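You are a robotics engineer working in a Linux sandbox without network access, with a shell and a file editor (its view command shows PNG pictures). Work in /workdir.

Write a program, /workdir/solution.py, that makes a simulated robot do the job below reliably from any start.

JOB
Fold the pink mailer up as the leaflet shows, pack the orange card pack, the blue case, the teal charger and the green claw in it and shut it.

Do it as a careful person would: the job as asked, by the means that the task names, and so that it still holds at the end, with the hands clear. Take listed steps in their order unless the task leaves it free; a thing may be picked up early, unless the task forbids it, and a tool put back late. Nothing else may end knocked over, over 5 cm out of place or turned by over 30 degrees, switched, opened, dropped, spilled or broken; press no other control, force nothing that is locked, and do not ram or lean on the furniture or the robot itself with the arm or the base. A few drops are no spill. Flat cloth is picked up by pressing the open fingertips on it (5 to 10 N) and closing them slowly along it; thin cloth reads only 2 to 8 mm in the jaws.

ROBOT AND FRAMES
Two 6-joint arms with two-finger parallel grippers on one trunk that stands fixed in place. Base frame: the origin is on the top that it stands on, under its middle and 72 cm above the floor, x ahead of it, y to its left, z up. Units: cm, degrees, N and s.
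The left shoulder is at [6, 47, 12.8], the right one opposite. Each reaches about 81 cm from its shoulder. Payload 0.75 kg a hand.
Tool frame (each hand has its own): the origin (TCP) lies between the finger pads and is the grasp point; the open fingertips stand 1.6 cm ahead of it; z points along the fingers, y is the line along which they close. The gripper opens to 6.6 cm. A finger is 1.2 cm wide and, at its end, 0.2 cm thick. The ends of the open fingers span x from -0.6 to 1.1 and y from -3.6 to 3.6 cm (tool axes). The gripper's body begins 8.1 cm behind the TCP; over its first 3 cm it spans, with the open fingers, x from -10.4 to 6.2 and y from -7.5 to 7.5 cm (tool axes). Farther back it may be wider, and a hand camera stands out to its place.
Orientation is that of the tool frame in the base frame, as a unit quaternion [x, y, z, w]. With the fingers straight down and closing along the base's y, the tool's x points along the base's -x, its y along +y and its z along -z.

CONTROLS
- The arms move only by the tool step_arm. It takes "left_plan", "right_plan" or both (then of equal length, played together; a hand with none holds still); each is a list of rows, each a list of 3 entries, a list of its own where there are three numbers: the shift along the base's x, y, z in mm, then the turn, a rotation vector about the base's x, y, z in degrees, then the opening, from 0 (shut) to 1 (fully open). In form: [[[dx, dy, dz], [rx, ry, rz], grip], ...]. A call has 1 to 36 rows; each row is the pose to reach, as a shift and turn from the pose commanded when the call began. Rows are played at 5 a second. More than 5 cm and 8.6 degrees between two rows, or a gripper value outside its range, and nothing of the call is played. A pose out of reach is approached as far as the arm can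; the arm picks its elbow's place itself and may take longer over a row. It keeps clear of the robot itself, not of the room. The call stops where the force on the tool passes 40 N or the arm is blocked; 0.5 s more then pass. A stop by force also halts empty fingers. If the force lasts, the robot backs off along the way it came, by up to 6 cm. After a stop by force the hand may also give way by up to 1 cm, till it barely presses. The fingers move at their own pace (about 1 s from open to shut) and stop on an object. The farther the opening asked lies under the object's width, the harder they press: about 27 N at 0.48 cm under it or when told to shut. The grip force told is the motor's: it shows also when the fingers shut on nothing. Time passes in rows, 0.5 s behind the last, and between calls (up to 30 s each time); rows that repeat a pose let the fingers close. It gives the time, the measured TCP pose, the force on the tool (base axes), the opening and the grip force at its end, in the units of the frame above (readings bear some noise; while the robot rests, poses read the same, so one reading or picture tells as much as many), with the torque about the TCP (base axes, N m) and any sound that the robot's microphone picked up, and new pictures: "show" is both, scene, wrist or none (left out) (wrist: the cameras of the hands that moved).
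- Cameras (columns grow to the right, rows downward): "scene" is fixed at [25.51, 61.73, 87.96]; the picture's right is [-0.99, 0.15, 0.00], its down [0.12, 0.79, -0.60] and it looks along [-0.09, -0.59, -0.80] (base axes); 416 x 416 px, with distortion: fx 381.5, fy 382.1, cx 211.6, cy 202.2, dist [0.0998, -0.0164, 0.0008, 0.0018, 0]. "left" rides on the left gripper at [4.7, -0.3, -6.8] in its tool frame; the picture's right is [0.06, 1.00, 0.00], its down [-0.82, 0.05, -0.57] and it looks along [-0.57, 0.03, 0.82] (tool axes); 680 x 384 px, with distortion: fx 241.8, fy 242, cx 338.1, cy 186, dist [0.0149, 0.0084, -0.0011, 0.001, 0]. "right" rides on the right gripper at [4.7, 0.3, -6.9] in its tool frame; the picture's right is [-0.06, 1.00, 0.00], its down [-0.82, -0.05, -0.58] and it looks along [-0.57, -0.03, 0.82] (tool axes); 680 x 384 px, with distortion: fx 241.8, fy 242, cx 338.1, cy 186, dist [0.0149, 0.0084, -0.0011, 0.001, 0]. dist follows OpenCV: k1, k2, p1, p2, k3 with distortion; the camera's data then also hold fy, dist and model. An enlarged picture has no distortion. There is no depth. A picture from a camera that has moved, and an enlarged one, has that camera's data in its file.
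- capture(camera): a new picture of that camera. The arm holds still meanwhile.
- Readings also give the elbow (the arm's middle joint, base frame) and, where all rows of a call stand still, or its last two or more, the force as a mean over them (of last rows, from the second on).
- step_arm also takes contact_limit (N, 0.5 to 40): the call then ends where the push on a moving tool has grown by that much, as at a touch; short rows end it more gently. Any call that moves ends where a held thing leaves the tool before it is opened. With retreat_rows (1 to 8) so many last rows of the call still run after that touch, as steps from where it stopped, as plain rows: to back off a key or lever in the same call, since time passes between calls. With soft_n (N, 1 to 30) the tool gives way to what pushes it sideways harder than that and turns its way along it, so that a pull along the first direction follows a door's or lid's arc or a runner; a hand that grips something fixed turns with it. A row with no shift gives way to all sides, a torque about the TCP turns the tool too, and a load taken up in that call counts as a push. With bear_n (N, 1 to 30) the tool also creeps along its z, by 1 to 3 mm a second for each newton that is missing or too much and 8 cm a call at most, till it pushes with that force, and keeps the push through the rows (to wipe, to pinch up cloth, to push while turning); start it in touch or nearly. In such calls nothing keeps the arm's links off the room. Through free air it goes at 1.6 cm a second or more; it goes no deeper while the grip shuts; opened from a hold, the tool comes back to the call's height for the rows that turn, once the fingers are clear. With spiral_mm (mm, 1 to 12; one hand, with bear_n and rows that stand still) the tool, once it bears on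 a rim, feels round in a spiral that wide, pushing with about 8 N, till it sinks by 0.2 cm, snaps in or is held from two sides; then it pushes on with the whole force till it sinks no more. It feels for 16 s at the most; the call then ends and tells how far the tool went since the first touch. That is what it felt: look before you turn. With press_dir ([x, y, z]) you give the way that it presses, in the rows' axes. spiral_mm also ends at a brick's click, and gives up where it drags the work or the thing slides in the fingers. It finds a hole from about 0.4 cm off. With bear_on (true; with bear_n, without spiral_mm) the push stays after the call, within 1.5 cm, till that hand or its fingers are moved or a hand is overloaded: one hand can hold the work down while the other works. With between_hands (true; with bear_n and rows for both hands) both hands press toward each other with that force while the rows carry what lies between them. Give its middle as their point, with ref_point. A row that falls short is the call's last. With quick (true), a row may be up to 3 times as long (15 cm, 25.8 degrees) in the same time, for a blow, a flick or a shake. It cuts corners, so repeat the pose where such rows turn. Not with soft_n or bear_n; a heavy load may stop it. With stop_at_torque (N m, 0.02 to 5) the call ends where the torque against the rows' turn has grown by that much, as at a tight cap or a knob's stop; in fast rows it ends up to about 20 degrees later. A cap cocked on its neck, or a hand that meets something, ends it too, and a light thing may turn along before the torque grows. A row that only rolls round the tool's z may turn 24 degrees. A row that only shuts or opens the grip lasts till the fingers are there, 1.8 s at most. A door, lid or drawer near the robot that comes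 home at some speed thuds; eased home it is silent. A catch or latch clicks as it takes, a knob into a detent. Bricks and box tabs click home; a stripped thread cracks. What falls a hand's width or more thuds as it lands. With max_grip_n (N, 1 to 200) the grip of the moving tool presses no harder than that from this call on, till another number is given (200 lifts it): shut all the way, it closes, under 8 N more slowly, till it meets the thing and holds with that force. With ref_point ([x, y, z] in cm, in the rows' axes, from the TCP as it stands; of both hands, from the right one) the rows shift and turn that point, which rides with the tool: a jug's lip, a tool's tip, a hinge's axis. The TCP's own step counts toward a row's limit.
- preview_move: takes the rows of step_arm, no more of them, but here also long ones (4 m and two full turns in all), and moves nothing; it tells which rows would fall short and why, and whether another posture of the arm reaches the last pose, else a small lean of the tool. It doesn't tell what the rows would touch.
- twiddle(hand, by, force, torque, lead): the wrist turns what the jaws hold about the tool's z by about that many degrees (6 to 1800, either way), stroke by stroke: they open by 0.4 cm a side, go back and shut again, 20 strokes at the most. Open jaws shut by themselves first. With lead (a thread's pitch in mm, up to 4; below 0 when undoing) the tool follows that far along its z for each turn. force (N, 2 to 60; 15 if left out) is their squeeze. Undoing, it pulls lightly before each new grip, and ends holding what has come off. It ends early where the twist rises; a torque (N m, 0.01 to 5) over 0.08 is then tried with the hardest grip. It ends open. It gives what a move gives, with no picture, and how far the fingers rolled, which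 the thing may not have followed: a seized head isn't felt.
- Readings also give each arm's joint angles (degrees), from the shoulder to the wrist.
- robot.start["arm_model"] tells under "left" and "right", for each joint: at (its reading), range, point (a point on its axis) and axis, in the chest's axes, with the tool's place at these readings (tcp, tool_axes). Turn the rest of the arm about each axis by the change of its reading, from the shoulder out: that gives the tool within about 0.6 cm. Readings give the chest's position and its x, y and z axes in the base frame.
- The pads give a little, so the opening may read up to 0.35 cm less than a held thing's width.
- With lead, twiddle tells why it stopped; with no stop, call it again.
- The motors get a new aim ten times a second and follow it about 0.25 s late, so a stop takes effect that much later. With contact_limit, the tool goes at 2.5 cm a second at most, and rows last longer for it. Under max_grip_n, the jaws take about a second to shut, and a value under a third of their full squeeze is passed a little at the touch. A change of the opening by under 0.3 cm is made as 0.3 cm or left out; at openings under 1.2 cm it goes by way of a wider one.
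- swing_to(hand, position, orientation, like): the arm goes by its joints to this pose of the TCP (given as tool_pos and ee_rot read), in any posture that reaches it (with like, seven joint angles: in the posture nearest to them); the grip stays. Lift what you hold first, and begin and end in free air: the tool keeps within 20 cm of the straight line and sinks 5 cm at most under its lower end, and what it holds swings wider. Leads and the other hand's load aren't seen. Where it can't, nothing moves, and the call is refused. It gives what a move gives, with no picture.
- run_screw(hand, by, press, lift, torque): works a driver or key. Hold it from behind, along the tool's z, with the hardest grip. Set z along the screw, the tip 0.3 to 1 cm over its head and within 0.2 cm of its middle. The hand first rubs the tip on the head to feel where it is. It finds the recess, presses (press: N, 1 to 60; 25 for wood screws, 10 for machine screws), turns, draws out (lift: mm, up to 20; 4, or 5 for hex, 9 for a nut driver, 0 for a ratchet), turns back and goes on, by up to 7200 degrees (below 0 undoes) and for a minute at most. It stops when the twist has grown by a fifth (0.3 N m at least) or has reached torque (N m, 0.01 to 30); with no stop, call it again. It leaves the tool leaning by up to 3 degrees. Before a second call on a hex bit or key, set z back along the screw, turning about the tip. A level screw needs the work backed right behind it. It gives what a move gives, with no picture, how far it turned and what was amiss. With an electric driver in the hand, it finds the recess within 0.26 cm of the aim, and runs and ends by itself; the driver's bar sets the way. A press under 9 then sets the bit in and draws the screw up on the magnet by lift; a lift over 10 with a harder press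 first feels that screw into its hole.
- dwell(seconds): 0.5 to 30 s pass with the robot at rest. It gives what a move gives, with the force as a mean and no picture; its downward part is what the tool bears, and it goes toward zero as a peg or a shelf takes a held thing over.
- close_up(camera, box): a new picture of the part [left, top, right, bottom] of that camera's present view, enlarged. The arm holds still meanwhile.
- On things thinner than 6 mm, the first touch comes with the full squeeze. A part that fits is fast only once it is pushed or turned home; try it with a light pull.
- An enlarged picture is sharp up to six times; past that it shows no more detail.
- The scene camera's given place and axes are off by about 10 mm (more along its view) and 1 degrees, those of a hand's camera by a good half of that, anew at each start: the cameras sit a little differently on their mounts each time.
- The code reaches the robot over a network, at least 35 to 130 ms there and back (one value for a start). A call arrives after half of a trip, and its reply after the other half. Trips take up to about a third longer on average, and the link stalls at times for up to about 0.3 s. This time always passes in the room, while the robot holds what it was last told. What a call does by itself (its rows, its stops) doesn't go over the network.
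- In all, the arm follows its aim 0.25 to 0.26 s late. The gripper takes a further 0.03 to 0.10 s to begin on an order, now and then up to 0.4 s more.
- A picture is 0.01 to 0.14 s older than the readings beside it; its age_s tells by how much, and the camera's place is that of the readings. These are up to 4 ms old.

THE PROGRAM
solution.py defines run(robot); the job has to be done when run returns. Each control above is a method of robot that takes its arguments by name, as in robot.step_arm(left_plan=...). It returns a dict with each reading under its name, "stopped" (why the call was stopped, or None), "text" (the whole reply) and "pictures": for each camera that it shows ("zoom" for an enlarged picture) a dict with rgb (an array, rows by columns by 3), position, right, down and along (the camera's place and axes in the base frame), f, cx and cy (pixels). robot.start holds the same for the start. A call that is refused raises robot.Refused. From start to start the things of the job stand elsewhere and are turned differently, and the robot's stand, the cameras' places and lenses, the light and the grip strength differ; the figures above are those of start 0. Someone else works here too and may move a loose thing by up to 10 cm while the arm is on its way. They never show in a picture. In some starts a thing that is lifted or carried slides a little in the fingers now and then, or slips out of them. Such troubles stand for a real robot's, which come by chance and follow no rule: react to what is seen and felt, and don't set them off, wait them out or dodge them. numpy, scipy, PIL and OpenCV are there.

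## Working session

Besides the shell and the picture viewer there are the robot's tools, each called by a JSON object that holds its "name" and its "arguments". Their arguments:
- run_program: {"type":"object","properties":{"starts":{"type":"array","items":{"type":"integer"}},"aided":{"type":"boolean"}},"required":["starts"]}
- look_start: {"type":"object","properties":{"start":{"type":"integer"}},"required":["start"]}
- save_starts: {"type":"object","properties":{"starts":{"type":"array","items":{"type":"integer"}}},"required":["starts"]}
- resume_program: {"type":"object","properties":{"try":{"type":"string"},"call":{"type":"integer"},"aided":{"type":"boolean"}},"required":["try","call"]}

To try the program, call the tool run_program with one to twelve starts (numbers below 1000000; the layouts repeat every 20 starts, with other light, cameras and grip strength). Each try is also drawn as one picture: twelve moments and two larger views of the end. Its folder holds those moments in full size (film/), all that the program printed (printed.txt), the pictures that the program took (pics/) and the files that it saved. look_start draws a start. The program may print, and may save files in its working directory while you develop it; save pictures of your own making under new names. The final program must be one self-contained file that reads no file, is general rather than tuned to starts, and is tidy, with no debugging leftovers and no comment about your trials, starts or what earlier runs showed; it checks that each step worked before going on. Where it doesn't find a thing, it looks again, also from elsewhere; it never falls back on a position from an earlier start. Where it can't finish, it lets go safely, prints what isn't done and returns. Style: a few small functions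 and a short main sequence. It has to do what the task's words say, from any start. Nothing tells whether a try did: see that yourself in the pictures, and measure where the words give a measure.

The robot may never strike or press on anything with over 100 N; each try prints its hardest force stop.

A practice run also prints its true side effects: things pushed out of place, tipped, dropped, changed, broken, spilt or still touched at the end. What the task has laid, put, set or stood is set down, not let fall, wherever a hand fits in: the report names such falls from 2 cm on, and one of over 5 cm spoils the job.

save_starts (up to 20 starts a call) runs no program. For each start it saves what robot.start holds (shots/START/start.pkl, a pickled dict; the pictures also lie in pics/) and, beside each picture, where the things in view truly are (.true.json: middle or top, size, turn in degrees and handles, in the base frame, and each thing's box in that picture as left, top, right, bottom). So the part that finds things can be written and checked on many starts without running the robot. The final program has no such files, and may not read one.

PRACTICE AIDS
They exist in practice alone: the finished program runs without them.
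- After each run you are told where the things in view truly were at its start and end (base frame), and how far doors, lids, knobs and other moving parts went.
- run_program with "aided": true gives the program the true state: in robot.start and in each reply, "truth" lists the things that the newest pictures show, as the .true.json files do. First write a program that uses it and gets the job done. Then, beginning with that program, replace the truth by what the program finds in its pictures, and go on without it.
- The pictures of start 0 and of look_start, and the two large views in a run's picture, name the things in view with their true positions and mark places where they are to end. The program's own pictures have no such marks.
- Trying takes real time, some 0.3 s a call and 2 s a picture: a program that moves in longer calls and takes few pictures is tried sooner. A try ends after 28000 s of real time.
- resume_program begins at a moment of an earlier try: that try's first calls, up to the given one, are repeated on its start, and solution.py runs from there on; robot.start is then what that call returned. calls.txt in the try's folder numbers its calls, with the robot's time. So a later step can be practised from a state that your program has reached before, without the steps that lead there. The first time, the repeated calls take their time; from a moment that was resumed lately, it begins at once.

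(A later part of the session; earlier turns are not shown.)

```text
truly, at the end (base frame, cm): pink mailer middle [31.5, -19.3, 0.2], turned 48.0 degrees; pink mailer inside top [31.2, -19.0, 0.3], turned 48.0 degrees; pink mailer left wall top middle [24.5, -27.1, 6.5], turned to 90.0 degrees (shut 90.0, open 0.0); pink mailer left front ear middle [27.2, -29.5, 3.2], turned to 89.6 degrees (shut 90.0, open 0.0); pink mailer left lid wing middle [25.1, -26.5, 3.9], turned to 90.1 degrees (shut 90.0, open 0.0); pink mailer left outer wall middle [24.2, -27.3, 3.3], turned to 89.6 degrees (shut 90.0, open 0.0); pink mailer left inner wall middle [24.7, -26.8, 3.4], turned to 89.3 degrees (shut 90.0, open 0.0); pink mailer front wall middle [36.5, -23.7, 3.3], turned to 89.2 degrees (shut 90.0, open 0.0); pink mailer tuck flap middle [36.3, -23.5, 3.2], turned to 88.8 degrees (shut 90.0, open 0.0); pink mailer lid middle [31.5, -19.2, 6.2], turned to 90.8 degrees (shut 90.0, open 0.0); pink mailer back wall middle [26.6, -14.9, 3.3], turned to 91.2 degrees (shut 90.0, open 0.0); pink mailer right wall top middle [38.5, -11.4, 6.5], turned to 88.9 degrees (shut 90.0, open 0.0); pink mailer right front ear middle [41.3, -13.9, 3.2], turned to 89.6 degrees (shut 90.0, open 0.0); pink mailer right lid wing middle [38.0, -12.0, 3.9], turned to 89.1 degrees (shut 90.0, open 0.0); pink mailer right inner wall middle [38.3, -11.7, 3.4], turned to 90.4 degrees (shut 90.0, open 0.0); pink mailer right outer wall middle [38.7, -11.2, 3.3], turned to 89.6 degrees (shut 90.0, open 0.0)
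truly, parts that move: pink mailer right inner wall turns from 90 (shut) to 0 (open) degrees: 0 at the start, 0 to 110.7 on the way, 90.4 at the end; pink mailer right front ear turns from 90 (shut) to 0 (open) degrees: -0 at the start, -27.9 to 153.8 on the way, 89.6 at the end; pink mailer right wall top turns from 90 (shut) to 0 (open) degrees: 0 at the start, -0.3 to 98.9 on the way, 88.9 at the end; pink mailer front wall turns from 90 (shut) to 0 (open) degrees: 0 at the start, 0 to 146.9 on the way, 89.2 at the end; pink mailer right outer wall turns from 90 (shut) to 0 (open) degrees: 0 at the start, 0 to 90.4 on the way, 89.6 at the end; pink mailer right back ear turns from 90 (shut) to 0 (open) degrees: 0 at the start, 0 to 149.9 on the way, 89.6 at the end; pink mailer right lid wing turns from 90 (shut) to 0 (open) degrees: 0 at the start, 0 to 152 on the way, 89.1 at the end; pink mailer left front ear turns from 90 (shut) to 0 (open) degrees: -0 at the start, -27.9 to 144.3 on the way, 89.6 at the end

start 115: the program ran to its end; ended at 1805 s after 708 calls; force stops 0; side effects: none; picture: runs/049_start115/film.png
truly, at the start (base frame, cm): pink mailer middle [24.5, -4.6, 0.2], turned 83.0 degrees; orange card pack middle [7.5, 32.5, 1.6], turned 94.0 degrees; pink mailer inside top [24.1, -4.6, 0.3], turned 83.0 degrees; blue case middle [16.2, 32.9, 1.6], turned 84.0 degrees; teal charger middle [30.9, 32.7, 1.7], turned 170.0 degrees; green claw middle [23.5, 32.0, 2.4], turned 98.0 degrees; pink mailer front wall middle [34.2, -5.8, 0.2], turned to 0.0 degrees (shut 90.0, open 0.0); pink mailer right outer wall middle [26.3, 9.2, 0.2], turned to 0.0 degrees (shut 90.0, open 0.0); pink mailer right front ear middle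 [35.8, 7.5, 0.2], turned to -0.0 degrees (shut 90.0, open 0.0); pink mailer right wall top middle [26.7, 12.7, 0.2], turned to 0.0 degrees (shut 90.0, open 0.0); pink mailer back wall middle [14.8, -3.4, 0.2], turned to -0.0 degrees (shut 90.0, open 0.0); pink mailer right back ear middle [16.6, 9.9, 0.2], turned to 0.0 degrees (shut 90.0, open 0.0); pink mailer right inner wall middle [27.1, 16.1, 0.2], turned to 0.0 degrees (shut 90.0, open 0.0); pink mailer left outer wall middle [22.8, -18.5, 0.2], turned to 0.0 degrees (shut 90.0, open 0.0); pink mailer left front ear middle [32.5, -19.2, 0.2], turned to -0.0 degrees (shut 90.0, open 0.0); small work board middle [19.0, 32.5, 0.3], turned 90.0 degrees
truly, at the end (base frame, cm): pink mailer middle [28.1, 2.2, 0.2], turned 121.0 degrees; small work board middle [19.0, 32.5, 0.3], turned 90.0 degrees; pink mailer right front ear middle [25.8, 13.1, 3.2], turned to 89.6 degrees (shut 90.0, open 0.0); pink mailer right wall top middle [22.6, 11.2, 6.5], turned to 89.6 degrees (shut 90.0, open 0.0); pink mailer right outer wall middle [22.5, 11.5, 3.3], turned to 89.6 degrees (shut 90.0, open 0.0); pink mailer right lid wing middle [23.1, 10.5, 3.9], turned to 90.5 degrees (shut 90.0, open 0.0); pink mailer left wall top middle [33.6, -6.7, 6.5], turned to 88.7 degrees (shut 90.0, open 0.0)
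truly, parts that move: pink mailer front wall turns from 90 (shut) to 0 (open) degrees: 0 at the start, 0 to 148.5 on the way, 89.2 at the end; pink mailer right outer wall turns from 90 (shut) to 0 (open) degrees: 0 at the start, 0 to 90.4 on the way, 89.6 at the end; pink mailer right front ear turns from 90 (shut) to 0 (open) degrees: -0 at the start, -33.7 to 150.7 on the way, 89.6 at the end; pink mailer right wall top turns from 90 (shut) to 0 (open) degrees: 0 at the start, 0 to 99.3 on the way, 89.6 at the end; pink mailer back wall turns from 90 (shut) to 0 (open) degrees: -0 at the start, -0.1 to 91.2 on the way, 91.2 at the end; pink mailer right back ear turns from 90 (shut) to 0 (open) degrees: 0 at the start, 0 to 151.4 on the way, 89.6 at the end; pink mailer right inner wall turns from 90 (shut) to 0 (open) degrees: 0 at the start, -0.1 to 110.4 on the way, 89.7 at the end; pink mailer left outer wall turns from 90 (shut) to 0 (open) degrees: 0 at the start, 0 to 90 on the way, 89.6 at the end

start 116: the program ran to its end; ended at 1803 s after 713 calls; force stops 0; side effects: none; picture: runs/049_start116/film.png
truly, at the start (base frame, cm): pink mailer middle [15.1, -21.4, 0.2], turned 37.0 degrees; orange card pack middle [31.8, 14.1, 1.6], turned 49.0 degrees; pink mailer inside top [14.9, -21.1, 0.3], turned 37.0 degrees; blue case middle [38.2, 8.3, 1.6], turned 39.0 degrees; teal charger middle [48.5, -2.2, 1.7], turned 125.0 degrees; green claw middle [42.8, 2.5, 2.4], turned 53.0 degrees; pink mailer right front ear middle [31.7, -20.9, 0.2], turned to -0.0 degrees (shut 90.0, open 0.0); pink mailer front wall middle [21.1, -29.2, 0.2], turned to 0.0 degrees (shut 90.0, open 0.0); small work board middle [40.0, 6.0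, 0.3], turned 45.0 degrees; pink mailer right back ear middle [20.0, -5.5, 0.2], turned to 0.0 degrees (shut 90.0, open 0.0); pink mailer right inner wall middle [31.8, -8.7, 0.2], turned to 0.0 degrees (shut 90.0, open 0.0); pink mailer right outer wall middle [26.3, -12.9, 0.2], turned to 0.0 degrees (shut 90.0, open 0.0); pink mailer right wall top middle [29.0, -10.8, 0.2], turned to 0.0 degrees (shut 90.0, open 0.0); pink mailer right lid wing middle [12.8, 1.5, 0.2], turned to 0.0 degrees (shut 90.0, open 0.0); pink mailer back wall middle [9.2, -13.6, 0.2], turned to -0.0 degrees (shut 90.0, open 0.0); pink mailer lid middle [3.3, -6.0, 0.2], turned to 0.0 degrees (shut 90.0, open 0.0)
truly, at the end (base frame, cm): pink mailer middle [29.5, -19.3, 0.2], turned 43.0 degrees; pink mailer inside top [29.2, -19.0, 0.3], turned 43.0 degrees; pink mailer left wall top middle [21.8, -26.5, 6.5], turned to 84.4 degrees (shut 90.0, open 0.0); pink mailer front wall middle [34.1, -24.2, 3.3], turned to 89.2 degrees (shut 90.0, open 0.0); pink mailer left lid wing middle [22.4, -26.0, 3.9], turned to 89.1 degrees (shut 90.0, open 0.0); pink mailer tuck flap middle [33.8, -24.0, 3.2], turned to 88.8 degrees (shut 90.0, open 0.0); pink mailer left outer wall middle [21.5, -26.7, 3.3], turned to 89.6 degrees (shut 90.0, open 0.0); pink mailer left inner wall middle [22.1, -26.2, 3.4], turned to 94.9 degrees (shut 90.0, open 0.0); pink mailer lid middle [29.5, -19.3, 6.2], turned to 90.8 degrees (shut 90.0, open 0.0); pink mailer right wall top middle [37.2, -12.2, 6.4], turned to 92.7 degrees (shut 90.0, open 0.0); pink mailer back wall middle [25.0, -14.5, 3.3], turned to 91.2 degrees (shut 90.0, open 0.0); pink mailer right lid wing middle [36.6, -12.8, 3.9], turned to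 91.7 degrees (shut 90.0, open 0.0); pink mailer right inner wall middle [36.9, -12.4, 3.3], turned to 86.7 degrees (shut 90.0, open 0.0); pink mailer right outer wall middle [37.4, -11.9, 3.3], turned to 89.6 degrees (shut 90.0, open 0.0)
truly, parts that move: pink mailer right front ear turns from 90 (shut) to 0 (open) degrees: -0 at the start, -27.9 to 156 on the way, 89.6 at the end; pink mailer front wall turns from 90 (shut) to 0 (open) degrees: 0 at the start, 0 to 146.8 on the way, 89.2 at the end; pink mailer right back ear turns from 90 (shut) to 0 (open) degrees: 0 at the start, 0 to 148.8 on the way, 89.6 at the end; pink mailer right inner wall turns from 90 (shut) to 0 (open) degrees: 0 at the start, 0 to 106 on the way, 86.7 at the end; pink mailer right outer wall turns from 90 (shut) to 0 (open) degrees: 0 at the start, 0 to 90 on the way, 89.6 at the end; pink mailer right wall top turns from 90 (shut) to 0 (open) degrees: 0 at the start, -0.4 to 98.4 on the way, 92.7 at the end; pink mailer right lid wing turns from 90 (shut) to 0 (open) degrees: 0 at the start, 0 to 156 on the way, 91.7 at the end; pink mailer back wall turns from 90 (shut) to 0 (open) degrees: -0 at the start, -0.1 to 91.2 on the way, 91.2 at the end

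start 118: the program ran to its end; ended at 1989 s after 781 calls; force stops 0; side effects: none; picture: runs/049_start118/film.png
truly, at the start (base frame, cm): pink mailer middle [24.3, -20.1, 0.2], turned 20.0 degrees; orange card pack middle [32.1, 18.3, 1.6], turned 59.0 degrees; blue case middle [39.4, 13.6, 1.6], turned 49.0 degrees; teal charger middle [51.3, 4.9, 1.7], turned 135.0 degrees; green claw middle [44.9, 8.6, 2.4], turned 63.0 degrees; pink mailer right outer wall middle [37.5, -15.3, 0.2], turned to 0.0 degrees (shut 90.0, open 0.0); pink mailer right front ear middle [40.3, -24.6, 0.2], turned to -0.0 degrees (shut 90.0, open 0.0); pink mailer right wall top middle [40.8, -14.1, 0.2], turned to 0.0 degrees (shut 90.0, open 0.0); pink mailer right inner wall middle [44.0, -12.9, 0.2], turned to 0.0 degrees (shut 90.0, open 0.0); pink mailer front wall middle [27.7, -29.3, 0.2], turned to 0.0 degrees (shut 90.0, open 0.0); pink mailer right back ear middle [33.7, -6.4, 0.2], turned to 0.0 degrees (shut 90.0, open 0.0); pink mailer back wall middle [21.0, -10.8, 0.2], turned to -0.0 degrees (shut 90.0, open 0.0); small work board middle [41.5, 11.6, 0.3], turned 55.0 degrees; pink mailer right lid wing middle [29.0, 2.5, 0.2], turned to 0.0 degrees (shut 90.0, open 0.0); pink mailer left front ear middle [14.9, -33.8, 0.2], turned to -0.0 degrees (shut 90.0, open 0.0); pink mailer left outer wall middle [11.2, -24.8, 0.2], turned to 0.0 degrees (shut 90.0, open 0.0)
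truly, at the end (base frame, cm): pink mailer left wall top middle [23.2, -23.3, 6.5], turned to 88.5 degrees (shut 90.0, open 0.0); pink mailer left lid wing middle [23.8, -22.7, 3.9], turned to 89.9 degrees (shut 90.0, open 0.0); pink mailer left outer wall middle [23.0, -23.5, 3.3], turned to 89.6 degrees (shut 90.0, open 0.0); pink mailer left inner wall middle [23.5, -23.0, 3.4], turned to 90.8 degrees (shut 90.0, open 0.0); pink mailer front wall middle [35.3, -20.2, 3.3], turned to 89.2 degrees (shut 90.0, open 0.0); pink mailer tuck flap middle [35.1, -20.0, 3.2], turned to 88.8 degrees (shut 90.0, open 0.0); pink mailer lid middle [30.5, -15.6, 6.2], turned to 90.8 degrees (shut 90.0, open 0.0); pink mailer back wall middle [25.7, -11.1, 3.3], turned to 91.2 degrees (shut 90.0, open 0.0); pink mailer right wall top middle [37.7, -8.0, 6.5], turned to 88.7 degrees (shut 90.0, open 0.0); pink mailer right lid wing middle [37.2, -8.7, 3.9], turned to 91.6 degrees (shut 90.0, open 0.0); small work board middle [41.5, 11.6, 0.3], turned 55.0 degrees; pink mailer right inner wall middle [37.5, -8.3, 3.4], turned to 90.6 degrees (shut 90.0, open 0.0)
truly, parts that move: pink mailer right outer wall turns from 90 (shut) to 0 (open) degrees: 0 at the start, 0 to 90.4 on the way, 89.6 at the end; pink mailer right front ear turns from 90 (shut) to 0 (open) degrees: -0 at the start, -26.9 to 153.8 on the way, 89.6 at the end; pink mailer right wall top turns from 90 (shut) to 0 (open) degrees: 0 at the start, 0 to 99 on the way, 88.7 at the end; pink mailer right inner wall turns from 90 (shut) to 0 (open) degrees: 0 at the start, 0 to 111.6 on the way, 90.6 at the end; pink mailer front wall turns from 90 (shut) to 0 (open) degrees: 0 at the start, 0 to 146.1 on the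 way, 89.2 at the end; pink mailer right back ear turns from 90 (shut) to 0 (open) degrees: 0 at the start, 0 to 151.3 on the way, 89.6 at the end; pink mailer back wall turns from 90 (shut) to 0 (open) degrees: -0 at the start, -0.1 to 91.2 on the way, 91.2 at the end; pink mailer right lid wing turns from 90 (shut) to 0 (open) degrees: 0 at the start, 0 to 156.1 on the way, 91.6 at the end

start 119: the program ran to its end; ended at 12 s after 10 calls; force stops 0; side effects: none; picture: runs/049_start119/film.png
truly, at the start (base frame, cm): pink mailer middle [12.6, -27.7, 0.2], turned 59.0 degrees; orange card pack middle [12.7, 21.9, 1.6], turned 50.0 degrees; pink mailer inside top [12.2, -27.5, 0.3], turned 59.0 degrees; blue case middle [19.2, 16.2, 1.6], turned 40.0 degrees; teal charger middle [29.8, 5.9, 1.7], turned 126.0 degrees; green claw middle [24.0, 10.5, 2.4], turned 54.0 degrees; small work board middle [21.0, 13.9, 0.3], turned 46.0 degrees; pink mailer right inner wall middle [23.3, -9.8, 0.2], turned to 0.0 degrees (shut 90.0, open 0.0); pink mailer right front ear middle [27.8, -21.1, 0.2], turned to -0.0 degrees (shut 90.0, open 0.0); pink mailer front wall middle [21.0, -32.7, 0.2], turned to 0.0 degrees (shut 90.0, open 0.0); pink mailer right wall top middle [21.6, -12.7, 0.2], turned to 0.0 degrees (shut 90.0, open 0.0); pink mailer right outer wall middle [19.8, -15.7, 0.2], turned to 0.0 degrees (shut 90.0, open 0.0); pink mailer right back ear middle [11.2, -11.2, 0.2], turned to 0.0 degrees (shut 90.0, open 0.0); pink mailer left front ear middle [14.0, -44.2, 0.2], turned to -0.0 degrees (shut 90.0, open 0.0); pink mailer right lid wing middle [2.0, -7.3, 0.2], turned to 0.0 degrees (shut 90.0, open 0.0); tote bag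 middle [20.5, -0.7, -19.4]
truly, at the end (base frame, cm): pink mailer middle [12.6, -27.7, 0.2], turned 59.0 degrees; orange card pack middle [12.7, 21.9, 1.6], turned 50.0 degrees; pink mailer inside top [12.2, -27.5, 0.3], turned 59.0 degrees; blue case middle [19.2, 16.2, 1.6], turned 40.0 degrees; teal charger middle [29.8, 5.9, 1.7], turned 126.0 degrees; green claw middle [24.0, 10.5, 2.4], turned 54.0 degrees; pink mailer front wall middle [21.0, -32.7, 0.2], turned to 0.0 degrees (shut 90.0, open 0.0); pink mailer left front ear middle [14.0, -44.2, 0.2], turned to -0.0 degrees (shut 90.0, open 0.0); pink mailer right front ear middle [27.8, -21.1, 0.2], turned to -0.0 degrees (shut 90.0, open 0.0); pink mailer left outer wall middle [5.4, -39.7, 0.2], turned to 0.0 degrees (shut 90.0, open 0.0); pink mailer right outer wall middle [19.8, -15.7, 0.2], turned to 0.0 degrees (shut 90.0, open 0.0); small work board middle [21.0, 13.9, 0.3], turned 46.0 degrees; pink mailer right wall top middle [21.6, -12.7, 0.2], turned to 0.0 degrees (shut 90.0, open 0.0); pink mailer left back ear middle [-2.6, -34.3, 0.2], turned to 0.0 degrees (shut 90.0, open 0.0); pink mailer back wall middle [4.2, -22.7, 0.2], turned to -0.0 degrees (shut 90.0, open 0.0)
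truly, parts that move: pink mailer right inner wall turns from 90 (shut) to 0 (open) degrees: 0 at the start, 0 to 0 on the way, 0 at the end; pink mailer right front ear turns from 90 (shut) to 0 (open) degrees: -0 at the start, -0 to -0 on the way, -0 at the end; pink mailer front wall turns from 90 (shut) to 0 (open) degrees: 0 at the start, 0 to 0 on the way, 0 at the end; pink mailer right wall top turns from 90 (shut) to 0 (open) degrees: 0 at the start, 0 to 0 on the way, 0 at the end; pink mailer right outer wall turns from 90 (shut) to 0 (open) degrees: 0 at the start, 0 to 0 on the way, 0 at the end; pink mailer right back ear turns from 90 (shut) to 0 (open) degrees: 0 at the start, 0 to 0 on the way, 0 at the end; pink mailer left front ear turns from 90 (shut) to 0 (open) degrees: -0 at the start, -0 to -0 on the way, -0 at the end; pink mailer right lid wing turns from 90 (shut) to 0 (open) degrees: 0 at the start, 0 to 0 on the way, 0 at the end
Stopped: the left hand cannot get a view of the mailer. Not done: fold the mailer, pack the orange card pack, pack the blue case, pack the teal charger, pack the green claw, shut the mailer.

start 124: the program ran to its end; ended at 2060 s after 791 calls; force stops 0; side effects: none; picture: runs/049_start124/film.png
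truly, at the start (base frame, cm): pink mailer middle [17.2, -26.0, 0.2], turned 48.0 degrees; orange card pack middle [31.8, 14.1, 1.6], turned 49.0 degrees; pink mailer inside top [16.9, -25.8, 0.3], turned 48.0 degrees; blue case middle [38.2, 8.3, 1.6], turned 39.0 degrees; teal charger middle [48.5, -2.2, 1.7], turned 125.0 degrees; green claw middle [42.8, 2.5, 2.4], turned 53.0 degrees; small work board middle [40.0, 6.0, 0.3], turned 45.0 degrees; pink mailer right inner wall middle [31.3, -10.5, 0.2], turned to 0.0 degrees (shut 90.0, open 0.0); pink mailer right wall top middle [29.0, -13.1, 0.2], turned to 0.0 degrees (shut 90.0, open 0.0); pink mailer right front ear middle [33.5, -22.5, 0.2], turned to -0.0 degrees (shut 90.0, open 0.0); pink mailer right back ear middle [19.1, -9.5, 0.2], turned to 0.0 degrees (shut 90.0, open 0.0); pink mailer right outer wall middle [26.6, -15.6, 0.2], turned to 0.0 degrees (shut 90.0, open 0.0); pink mailer front wall middle [24.5, -32.6, 0.2], turned to 0.0 degrees (shut 90.0, open 0.0); pink mailer right lid wing middle [10.8, -3.9, 0.2], turned to 0.0 degrees (shut 90.0, open 0.0); pink mailer left front ear middle [15.4, -42.5, 0.2], turned to -0.0 degrees (shut 90.0, open 0.0); pink mailer back wall middle [10.0, -19.4, 0.2], turned to -0.0 degrees (shut 90.0, open 0.0)
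truly, at the end (base frame, cm): pink mailer middle [31.7, -19.3, 0.2], turned 44.0 degrees; pink mailer inside top [31.4, -19.0, 0.3], turned 44.0 degrees; pink mailer left front ear middle [26.7, -29.3, 3.2], turned to 89.6 degrees (shut 90.0, open 0.0); pink mailer left wall top middle [24.2, -26.6, 6.5], turned to 90.9 degrees (shut 90.0, open 0.0); pink mailer left lid wing middle [24.8, -26.1, 3.9], turned to 89.1 degrees (shut 90.0, open 0.0); pink mailer left outer wall middle [23.9, -26.9, 3.3], turned to 89.6 degrees (shut 90.0, open 0.0); pink mailer left inner wall middle [24.4, -26.4, 3.3], turned to 88.5 degrees (shut 90.0, open 0.0); pink mailer front wall middle [36.4, -24.1, 3.3], turned to 89.2 degrees (shut 90.0, open 0.0); pink mailer tuck flap middle [36.2, -23.9, 3.2], turned to 88.8 degrees (shut 90.0, open 0.0); pink mailer lid middle [31.7, -19.3, 6.2], turned to 90.8 degrees (shut 90.0, open 0.0); pink mailer back wall middle [27.1, -14.6, 3.3], turned to 91.2 degrees (shut 90.0, open 0.0); pink mailer right wall top middle [39.3, -12.0, 6.5], turned to 90.0 degrees (shut 90.0, open 0.0); pink mailer right lid wing middle [38.7, -12.6, 3.9], turned to 91.1 degrees (shut 90.0, open 0.0); pink mailer right inner wall middle [39.0, -12.3, 3.4], turned to 89.4 degrees (shut 90.0, open 0.0); pink mailer right outer wall middle [39.5, -11.8, 3.3], turned to 89.6 degrees (shut 90.0, open 0.0)
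truly, parts that move: pink mailer right inner wall turns from 90 (shut) to 0 (open) degrees: 0 at the start, 0 to 111.4 on the way, 89.4 at the end; pink mailer right wall top turns from 90 (shut) to 0 (open) degrees: 0 at the start, -0.2 to 94 on the way, 90 at the end; pink mailer right front ear turns from 90 (shut) to 0 (open) degrees: -0 at the start, -27.9 to 154 on the way, 89.6 at the end; pink mailer right back ear turns from 90 (shut) to 0 (open) degrees: 0 at the start, 0 to 153 on the way, 89.6 at the end; pink mailer right outer wall turns from 90 (shut) to 0 (open) degrees: 0 at the start, 0 to 90 on the way, 89.6 at the end; pink mailer front wall turns from 90 (shut) to 0 (open) degrees: 0 at the start, 0 to 146.7 on the way, 89.2 at the end; pink mailer right lid wing turns from 90 (shut) to 0 (open) degrees: 0 at the start, 0 to 157.3 on the way, 91.1 at the end; pink mailer left front ear turns from 90 (shut) to 0 (open) degrees: -0 at the start, -27.9 to 150 on the way, 89.6 at the end

start 125: the program ran to its end; ended at 2171 s after 808 calls; force stops 0; side effects: none; picture: runs/049_start125/film.png
truly, at the start (base frame, cm): pink mailer middle [17.8, -19.4, 0.2], turned 64.0 degrees; orange card pack middle [32.4, 13.5, 1.6], turned 47.0 degrees; pink mailer inside top [17.5, -19.2, 0.3], turned 64.0 degrees; blue case middle [38.6, 7.4, 1.6], turned 37.0 degrees; teal charger middle [48.5, -3.4, 1.7], turned 123.0 degrees; green claw middle [42.9, 1.5, 2.4], turned 51.0 degrees; small work board middle [40.2, 5.1, 0.3], turned 43.0 degrees; pink mailer right inner wall middle [26.8, -0.5, 0.2], turned to 0.0 degrees (shut 90.0, open 0.0); pink mailer right wall top middle [25.4, -3.6, 0.2], turned to 0.0 degrees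 (shut 90.0, open 0.0); pink mailer right outer wall middle [23.9, -6.8, 0.2], turned to 0.0 degrees (shut 90.0, open 0.0); pink mailer right front ear middle [32.4, -11.4, 0.2], turned to -0.0 degrees (shut 90.0, open 0.0); pink mailer front wall middle [26.7, -23.6, 0.2], turned to 0.0 degrees (shut 90.0, open 0.0); pink mailer right back ear middle [14.9, -3.1, 0.2], turned to 0.0 degrees (shut 90.0, open 0.0); pink mailer left front ear middle [20.8, -35.7, 0.2], turned to -0.0 degrees (shut 90.0, open 0.0); pink mailer left outer wall middle [11.8, -32.0, 0.2], turned to 0.0 degrees (shut 90.0, open 0.0); pink mailer right lid wing middle [5.3, -0.1, 0.2], turned to 0.0 degrees (shut 90.0, open 0.0)
truly, at the end (base frame, cm): pink mailer middle [29.6, -19.6, 0.2], turned 41.0 degrees; pink mailer left wall top middle [21.7, -26.5, 6.5], turned to 88.1 degrees (shut 90.0, open 0.0); pink mailer left lid wing middle [22.4, -26.0, 3.9], turned to 90.6 degrees (shut 90.0, open 0.0); pink mailer front wall middle [34.0, -24.6, 3.3], turned to 89.2 degrees (shut 90.0, open 0.0); pink mailer left outer wall middle [21.4, -26.7, 3.3], turned to 89.6 degrees (shut 90.0, open 0.0); pink mailer tuck flap middle [33.8, -24.4, 3.2], turned to 88.8 degrees (shut 90.0, open 0.0); pink mailer left inner wall middle [22.0, -26.3, 3.4], turned to 91.2 degrees (shut 90.0, open 0.0); pink mailer lid middle [29.6, -19.6, 6.2], turned to 90.8 degrees (shut 90.0, open 0.0); pink mailer right wall top middle [37.5, -12.6, 6.5], turned to 88.9 degrees (shut 90.0, open 0.0); pink mailer back wall middle [25.2, -14.6, 3.3], turned to 91.2 degrees (shut 90.0, open 0.0); pink mailer right lid wing middle [36.9, -13.2, 3.9], turned to 91.6 degrees (shut 90.0, open 0.0); pink mailer right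 inner wall middle [37.2, -12.9, 3.4], turned to 90.4 degrees (shut 90.0, open 0.0); pink mailer right outer wall middle [37.7, -12.4, 3.3], turned to 89.6 degrees (shut 90.0, open 0.0)
truly, parts that move: pink mailer right inner wall turns from 90 (shut) to 0 (open) degrees: 0 at the start, 0 to 111.8 on the way, 90.4 at the end; pink mailer right wall top turns from 90 (shut) to 0 (open) degrees: 0 at the start, -0.2 to 99 on the way, 88.9 at the end; pink mailer right outer wall turns from 90 (shut) to 0 (open) degrees: 0 at the start, 0 to 90.4 on the way, 89.6 at the end; pink mailer right front ear turns from 90 (shut) to 0 (open) degrees: -0 at the start, -27.9 to 154.2 on the way, 89.6 at the end; pink mailer front wall turns from 90 (shut) to 0 (open) degrees: 0 at the start, 0 to 147.1 on the way, 89.2 at the end; pink mailer right back ear turns from 90 (shut) to 0 (open) degrees: 0 at the start, 0 to 152.8 on the way, 89.6 at the end; pink mailer left front ear turns from 90 (shut) to 0 (open) degrees: -0 at the start, -27.9 to 150.7 on the way, 89.6 at the end; pink mailer left outer wall turns from 90 (shut) to 0 (open) degrees: 0 at the start, 0 to 90.4 on the way, 89.6 at the end

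start 129: the program ran to its end; ended at 2062 s after 779 calls; force stops 0; side effects: none; picture: runs/049_start129/film.png
truly, at the start (base frame, cm): pink mailer middle [14.2, -24.0, 0.2], turned 58.0 degrees; orange card pack middle [31.8, 14.1, 1.6], turned 49.0 degrees; pink mailer inside top [13.9, -23.8, 0.3], turned 58.0 degrees; blue case middle [38.2, 8.3, 1.6], turned 39.0 degrees; teal charger middle [48.5, -2.2, 1.7], turned 125.0 degrees; green claw middle [42.8, 2.5, 2.4], turned 53.0 degrees; small work board middle [40.0, 6.0, 0.3], turned 45.0 degrees; pink mailer right inner wall middle [25.3, -6.2, 0.2], turned to 0.0 degrees (shut 90.0, open 0.0); pink mailer right wall top middle [23.5, -9.1, 0.2], turned to 0.0 degrees (shut 90.0, open 0.0); pink mailer right outer wall middle [21.6, -12.1, 0.2], turned to 0.0 degrees (shut 90.0, open 0.0); pink mailer front wall middle [22.5, -29.1, 0.2], turned to 0.0 degrees (shut 90.0, open 0.0); pink mailer right front ear middle [29.6, -17.6, 0.2], turned to -0.0 degrees (shut 90.0, open 0.0); pink mailer right back ear middle [13.2, -7.4, 0.2], turned to 0.0 degrees (shut 90.0, open 0.0); pink mailer left front ear middle [15.3, -40.5, 0.2], turned to -0.0 degrees (shut 90.0, open 0.0); pink mailer right lid wing middle [4.0, -3.4, 0.2], turned to 0.0 degrees (shut 90.0, open 0.0); pink mailer left outer wall middle [6.8, -35.9, 0.2], turned to 0.0 degrees (shut 90.0, open 0.0)
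truly, at the end (base frame, cm): pink mailer middle [32.9, -19.3, 0.2], turned 48.0 degrees; pink mailer inside top [32.6, -19.0, 0.3], turned 48.0 degrees; pink mailer left wall top middle [25.9, -27.1, 6.5], turned to 86.6 degrees (shut 90.0, open 0.0); pink mailer left front ear middle [28.7, -29.6, 3.2], turned to 89.6 degrees (shut 90.0, open 0.0); pink mailer left lid wing middle [26.5, -26.6, 3.9], turned to 89.1 degrees (shut 90.0, open 0.0); pink mailer left outer wall middle [25.7, -27.4, 3.3], turned to 89.6 degrees (shut 90.0, open 0.0); pink mailer left inner wall middle [26.2, -26.8, 3.4], turned to 92.7 degrees (shut 90.0, open 0.0); pink mailer front wall middle [37.9, -23.8, 3.3], turned to 89.2 degrees (shut 90.0, open 0.0); pink mailer tuck flap middle [37.7, -23.6, 3.2], turned to 88.8 degrees (shut 90.0, open 0.0); pink mailer lid middle [32.9, -19.3, 6.2], turned to 90.8 degrees (shut 90.0, open 0.0); pink mailer back wall middle [28.0, -14.9, 3.3], turned to 91.2 degrees (shut 90.0, open 0.0); pink mailer right wall top middle [39.9, -11.4, 6.5], turned to 87.0 degrees (shut 90.0, open 0.0); pink mailer right lid wing middle [39.4, -12.1, 3.9], turned to 91.1 degrees (shut 90.0, open 0.0); pink mailer right inner wall middle [39.7, -11.7, 3.4], turned to 92.3 degrees (shut 90.0, open 0.0); pink mailer right outer wall middle [40.2, -11.2, 3.3], turned to 89.6 degrees (shut 90.0, open 0.0)
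truly, parts that move: pink mailer right inner wall turns from 90 (shut) to 0 (open) degrees: 0 at the start, 0 to 110.3 on the way, 92.3 at the end; pink mailer right wall top turns from 90 (shut) to 0 (open) degrees: 0 at the start, -0.2 to 98.3 on the way, 87 at the end; pink mailer right outer wall turns from 90 (shut) to 0 (open) degrees: 0 at the start, 0 to 90.2 on the way, 89.6 at the end; pink mailer front wall turns from 90 (shut) to 0 (open) degrees: 0 at the start, 0 to 145.5 on the way, 89.2 at the end; pink mailer right front ear turns from 90 (shut) to 0 (open) degrees: -0 at the start, -25 to 154.4 on the way, 89.6 at the end; pink mailer right back ear turns from 90 (shut) to 0 (open) degrees: 0 at the start, 0 to 149.3 on the way, 89.6 at the end; pink mailer left front ear turns from 90 (shut) to 0 (open) degrees: -0 at the start, -25 to 154.2 on the way, 89.6 at the end; pink mailer right lid wing turns from 90 (shut) to 0 (open) degrees: 0 at the start, 0 to 155.9 on the way, 91.1 at the end

start 139: the program ran to its end; ended at 1147 s after 443 calls; force stops 3, the hardest at 46 N; side effects: none; picture: runs/049_start139/film.png
truly, at the start (base frame, cm): pink mailer middle [12.6, -27.7, 0.2], turned 59.0 degrees; orange card pack middle [12.7, 21.9, 1.6], turned 50.0 degrees; pink mailer inside top [12.2, -27.5, 0.3], turned 59.0 degrees; blue case middle [19.2, 16.2, 1.6], turned 40.0 degrees; teal charger middle [29.8, 5.9, 1.7], turned 126.0 degrees; green claw middle [24.0, 10.5, 2.4], turned 54.0 degrees; small work board middle [21.0, 13.9, 0.3], turned 46.0 degrees; pink mailer right front ear middle [27.8, -21.1, 0.2], turned to -0.0 degrees (shut 90.0, open 0.0); pink mailer right outer wall middle [19.8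, -15.7, 0.2], turned to 0.0 degrees (shut 90.0, open 0.0); pink mailer right wall top middle [21.6, -12.7, 0.2], turned to 0.0 degrees (shut 90.0, open 0.0); pink mailer right inner wall middle [23.3, -9.8, 0.2], turned to 0.0 degrees (shut 90.0, open 0.0); pink mailer front wall middle [21.0, -32.7, 0.2], turned to 0.0 degrees (shut 90.0, open 0.0); pink mailer right back ear middle [11.2, -11.2, 0.2], turned to 0.0 degrees (shut 90.0, open 0.0); pink mailer back wall middle [4.2, -22.7, 0.2], turned to -0.0 degrees (shut 90.0, open 0.0); pink mailer left front ear middle [14.0, -44.2, 0.2], turned to -0.0 degrees (shut 90.0, open 0.0); pink mailer right lid wing middle [2.0, -7.3, 0.2], turned to 0.0 degrees (shut 90.0, open 0.0)
truly, at the end (base frame, cm): pink mailer middle [29.6, -4.5, 4.3], turned 124.0 degrees; orange card pack middle [12.8, 22.0, 1.6], turned 50.0 degrees; pink mailer inside top [29.3, -4.7, 4.2], turned 124.0 degrees; blue case middle [19.3, 16.3, 1.6], turned 40.0 degrees; teal charger middle [29.8, 6.0, 1.7], turned 126.0 degrees; green claw middle [24.0, 10.6, 2.4], turned 54.0 degrees; pink mailer left inner wall middle [41.2, -22.0, 4.5], turned to 1.0 degrees (shut 90.0, open 0.0); pink mailer left lid wing middle [21.3, -24.7, 0.2], turned to 1.2 degrees (shut 90.0, open 0.0); pink mailer left wall top middle [39.3, -19.1, 4.4], turned to 0.9 degrees (shut 90.0, open 0.0); pink mailer left back ear middle [28.7, -17.9, 3.2], turned to 89.0 degrees (shut 90.0, open 0.0); pink mailer left outer wall middle [37.4, -16.1, 4.4], turned to 0.8 degrees (shut 90.0, open 0.0); pink mailer left front ear middle [36.8, -12.7, 10.3], turned to 83.9 degrees (shut 90.0, open 0.0); pink mailer right inner wall middle [17.8, 12.7, 4.6], turned to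 0.6 degrees (shut 90.0, open 0.0); small work board middle [21.1, 14.1, 0.3], turned 46.0 degrees; pink mailer lid middle [14.7, -14.6, 0.2], turned to -0.7 degrees (shut 90.0, open 0.0); pink mailer tuck flap middle [7.0, -19.8, 0.2], turned to 0.3 degrees (shut 90.0, open 0.0)
truly, parts that move: pink mailer right front ear turns from 90 (shut) to 0 (open) degrees: -0 at the start, -38.3 to 151.3 on the way, 88.8 at the end; pink mailer right outer wall turns from 90 (shut) to 0 (open) degrees: 0 at the start, 0 to 1.5 on the way, 0.9 at the end; pink mailer right wall top turns from 90 (shut) to 0 (open) degrees: 0 at the start, -0.1 to 0 on the way, -0.1 at the end; pink mailer right inner wall turns from 90 (shut) to 0 (open) degrees: 0 at the start, 0 to 0.6 on the way, 0.6 at the end; pink mailer front wall turns from 90 (shut) to 0 (open) degrees: 0 at the start, 0 to 149.6 on the way, 71.7 at the end; pink mailer right back ear turns from 90 (shut) to 0 (open) degrees: 0 at the start, 0 to 149.1 on the way, 87.6 at the end; pink mailer back wall turns from 90 (shut) to 0 (open) degrees: -0 at the start, -0.1 to 88.9 on the way, 38.7 at the end; pink mailer left front ear turns from 90 (shut) to 0 (open) degrees: -0 at the start, -38.3 to 143.3 on the way, 83.9 at the end
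Stopped: the mailer cannot be made out. Not done: fold the mailer, pack the orange card pack, pack the blue case, pack the teal charger, pack the green claw, shut the mailer.
```

```bash
cd /workdir; grep -c . fk2.txt; grep -o '^[0-9]* \|<[^>]*>\|Error.*' fk2.txt | tr '\n' ' '; echo; for s in 102 104 108 114 115 116 118 124 125 129; do echo "== $s"; grep '!!' runs/049_start$s/notes.txt | cut -c1-110; grep ' o -' runs/049_start$s/notes.txt | tail -1; done; python3 no.py 49.139
```

```text
18
0  1  3  5  6  7  8  9  10  11  12  13  14  <neither hand can slide> <neither hand can slide> <neither hand can slide> <neither hand can slide> <neither hand can slide> <neither hand can slide> <neither hand can slide> <neither hand can slide> <shut the mailer.> 15  16  17  18  19  <no place on the table > 
== 102
67 !! folding the front: stopped in row 8 (right hand): the force on the tool passed its limit at 40 N (the re
85 !! folding the front: stopped in row 6 (right hand): the force on the tool passed its limit at 40 N (the re
260 !! folding the back: stopped in row 27 (right hand): the force on the tool passed its limit at 40 N (the r
277 !! folding the back: stopped in row 26 (right hand): the force on the tool passed its limit at 40 N (the r
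619    o -6.1 0.4 1.3 89 t0 | b 6.9 0.8 1.3 94 t0 | t -1.8 0.2 1.4 179 t0 | g 2.0 0.7 2.1 92 t0
== 104
635    o -6.4 0.8 1.3 87 t0 | b 6.4 0.9 1.3 94 t0 | t -2.1 1.6 1.4 177 t0 | g 2.1 1.2 2.1 87 t0
== 108
571    o -6.0 0.2 1.3 88 t0 | b 6.9 1.2 1.3 94 t0 | t -1.7 -0.2 1.4 178 t0 | g 2.5 0.6 2.1 90 t0
== 114
351 !! locking a side: stopped in row 12 (right hand): the force on the tool passed its limit at 43 N (the rea
418 !! folding the outer+: a pose is out of reach
642    o -6.2 0.8 1.3 87 t0 | b 6.5 0.8 1.3 94 t0 | t -1.8 1.3 1.4 177 t0 | g 2.3 0.5 2.1 88 t0
== 115
587    o -6.3 0.7 1.3 87 t0 | b 6.7 1.0 1.3 95 t0 | t -2.0 0.2 1.4 177 t0 | g 1.9 0.9 2.1 86 t23
== 116
590    o -6.1 0.9 1.3 87 t0 | b 6.6 1.1 1.3 94 t0 | t -1.8 1.4 1.4 177 t0 | g 2.4 0.3 2.1 94 t23
== 118
689 !! folding the wing-: the mailer cannot be made out
602    o -6.0 0.7 1.3 88 t0 | b 6.7 1.0 1.3 95 t0 | t -1.6 1.7 1.4 178 t0 | g 2.8 0.9 2.1 88 t0
== 124
619    o -6.2 1.0 1.3 86 t0 | b 6.6 0.8 1.3 93 t0 | t -1.9 1.4 1.4 176 t0 | g 2.3 -0.1 2.1 92 t0
== 125
644    o -6.5 0.7 1.3 86 t0 | b 6.6 0.7 1.3 93 t0 | t -2.0 1.7 1.4 176 t0 | g 2.1 1.1 2.1 88 t0
== 129
621    o -6.1 0.8 1.3 87 t0 | b 6.9 0.7 1.3 93 t0 | t -1.8 1.9 1.4 177 t0 | g 2.4 1.0 2.1 88 t0
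49.139  S63(13,-28,59) E0.4,-0.0,0
63 FRONT: S(15,-18,129)lr#7 L74(13,-27,84) P0.82r0,199 L92 fr=20
92 FRONT: S(11,-19,103)lr#5 L105(12,-24,91) S(12,-20,111)lr#7 L118(12,-22,102) P1.28l9,97 L141 fr=88 fe+=-17 fe-=-17
141 BACK EAR+: S(18,-28,62)r#9 L152 P0.14l3,166 L168 be+=22
168 BACK EAR+: P0.70l2,277 L190 be+=89
190 BACK EAR-: S(18,-11,153)r#19 L201 P0.23r0,189 L218 be-=22
218 BACK EAR-: S(22,-13,152)r#9 L229 P0.08r5,159 L252 be-=90
252 BACK: S(12,-19,92)r L263(12,-19,94) P2.79r20,128 L285 ba=40
285 FRONT EAR-: S(18,-11,134)r#9~-2.4 L295 P0.03r2,4 L317 fe-=89(84)
317 FRONT EAR+: S(14,-24,84)r#15 L328 P2.16l1,1 L352 fe+=90
352 LOCKING A SIDE:
352 OUTER-: S(28,-14,145)r#19~-6.6 L363 tu=-19(0) S(15,-18,105)r#17 L374(15,-18,103) P1.40r0,19 <383 stopped in row 5 (right hand): the force on > L394 P1.88r0,19 <403 stopped in row 5 (right hand): the force on > L422 E-14.2,-13.8,-21 ti=0(38) <422 the mailer cannot be made out> L438 E-14.2,-13.8,-21 <438 the mailer cannot be made out. Not done: fol>
```

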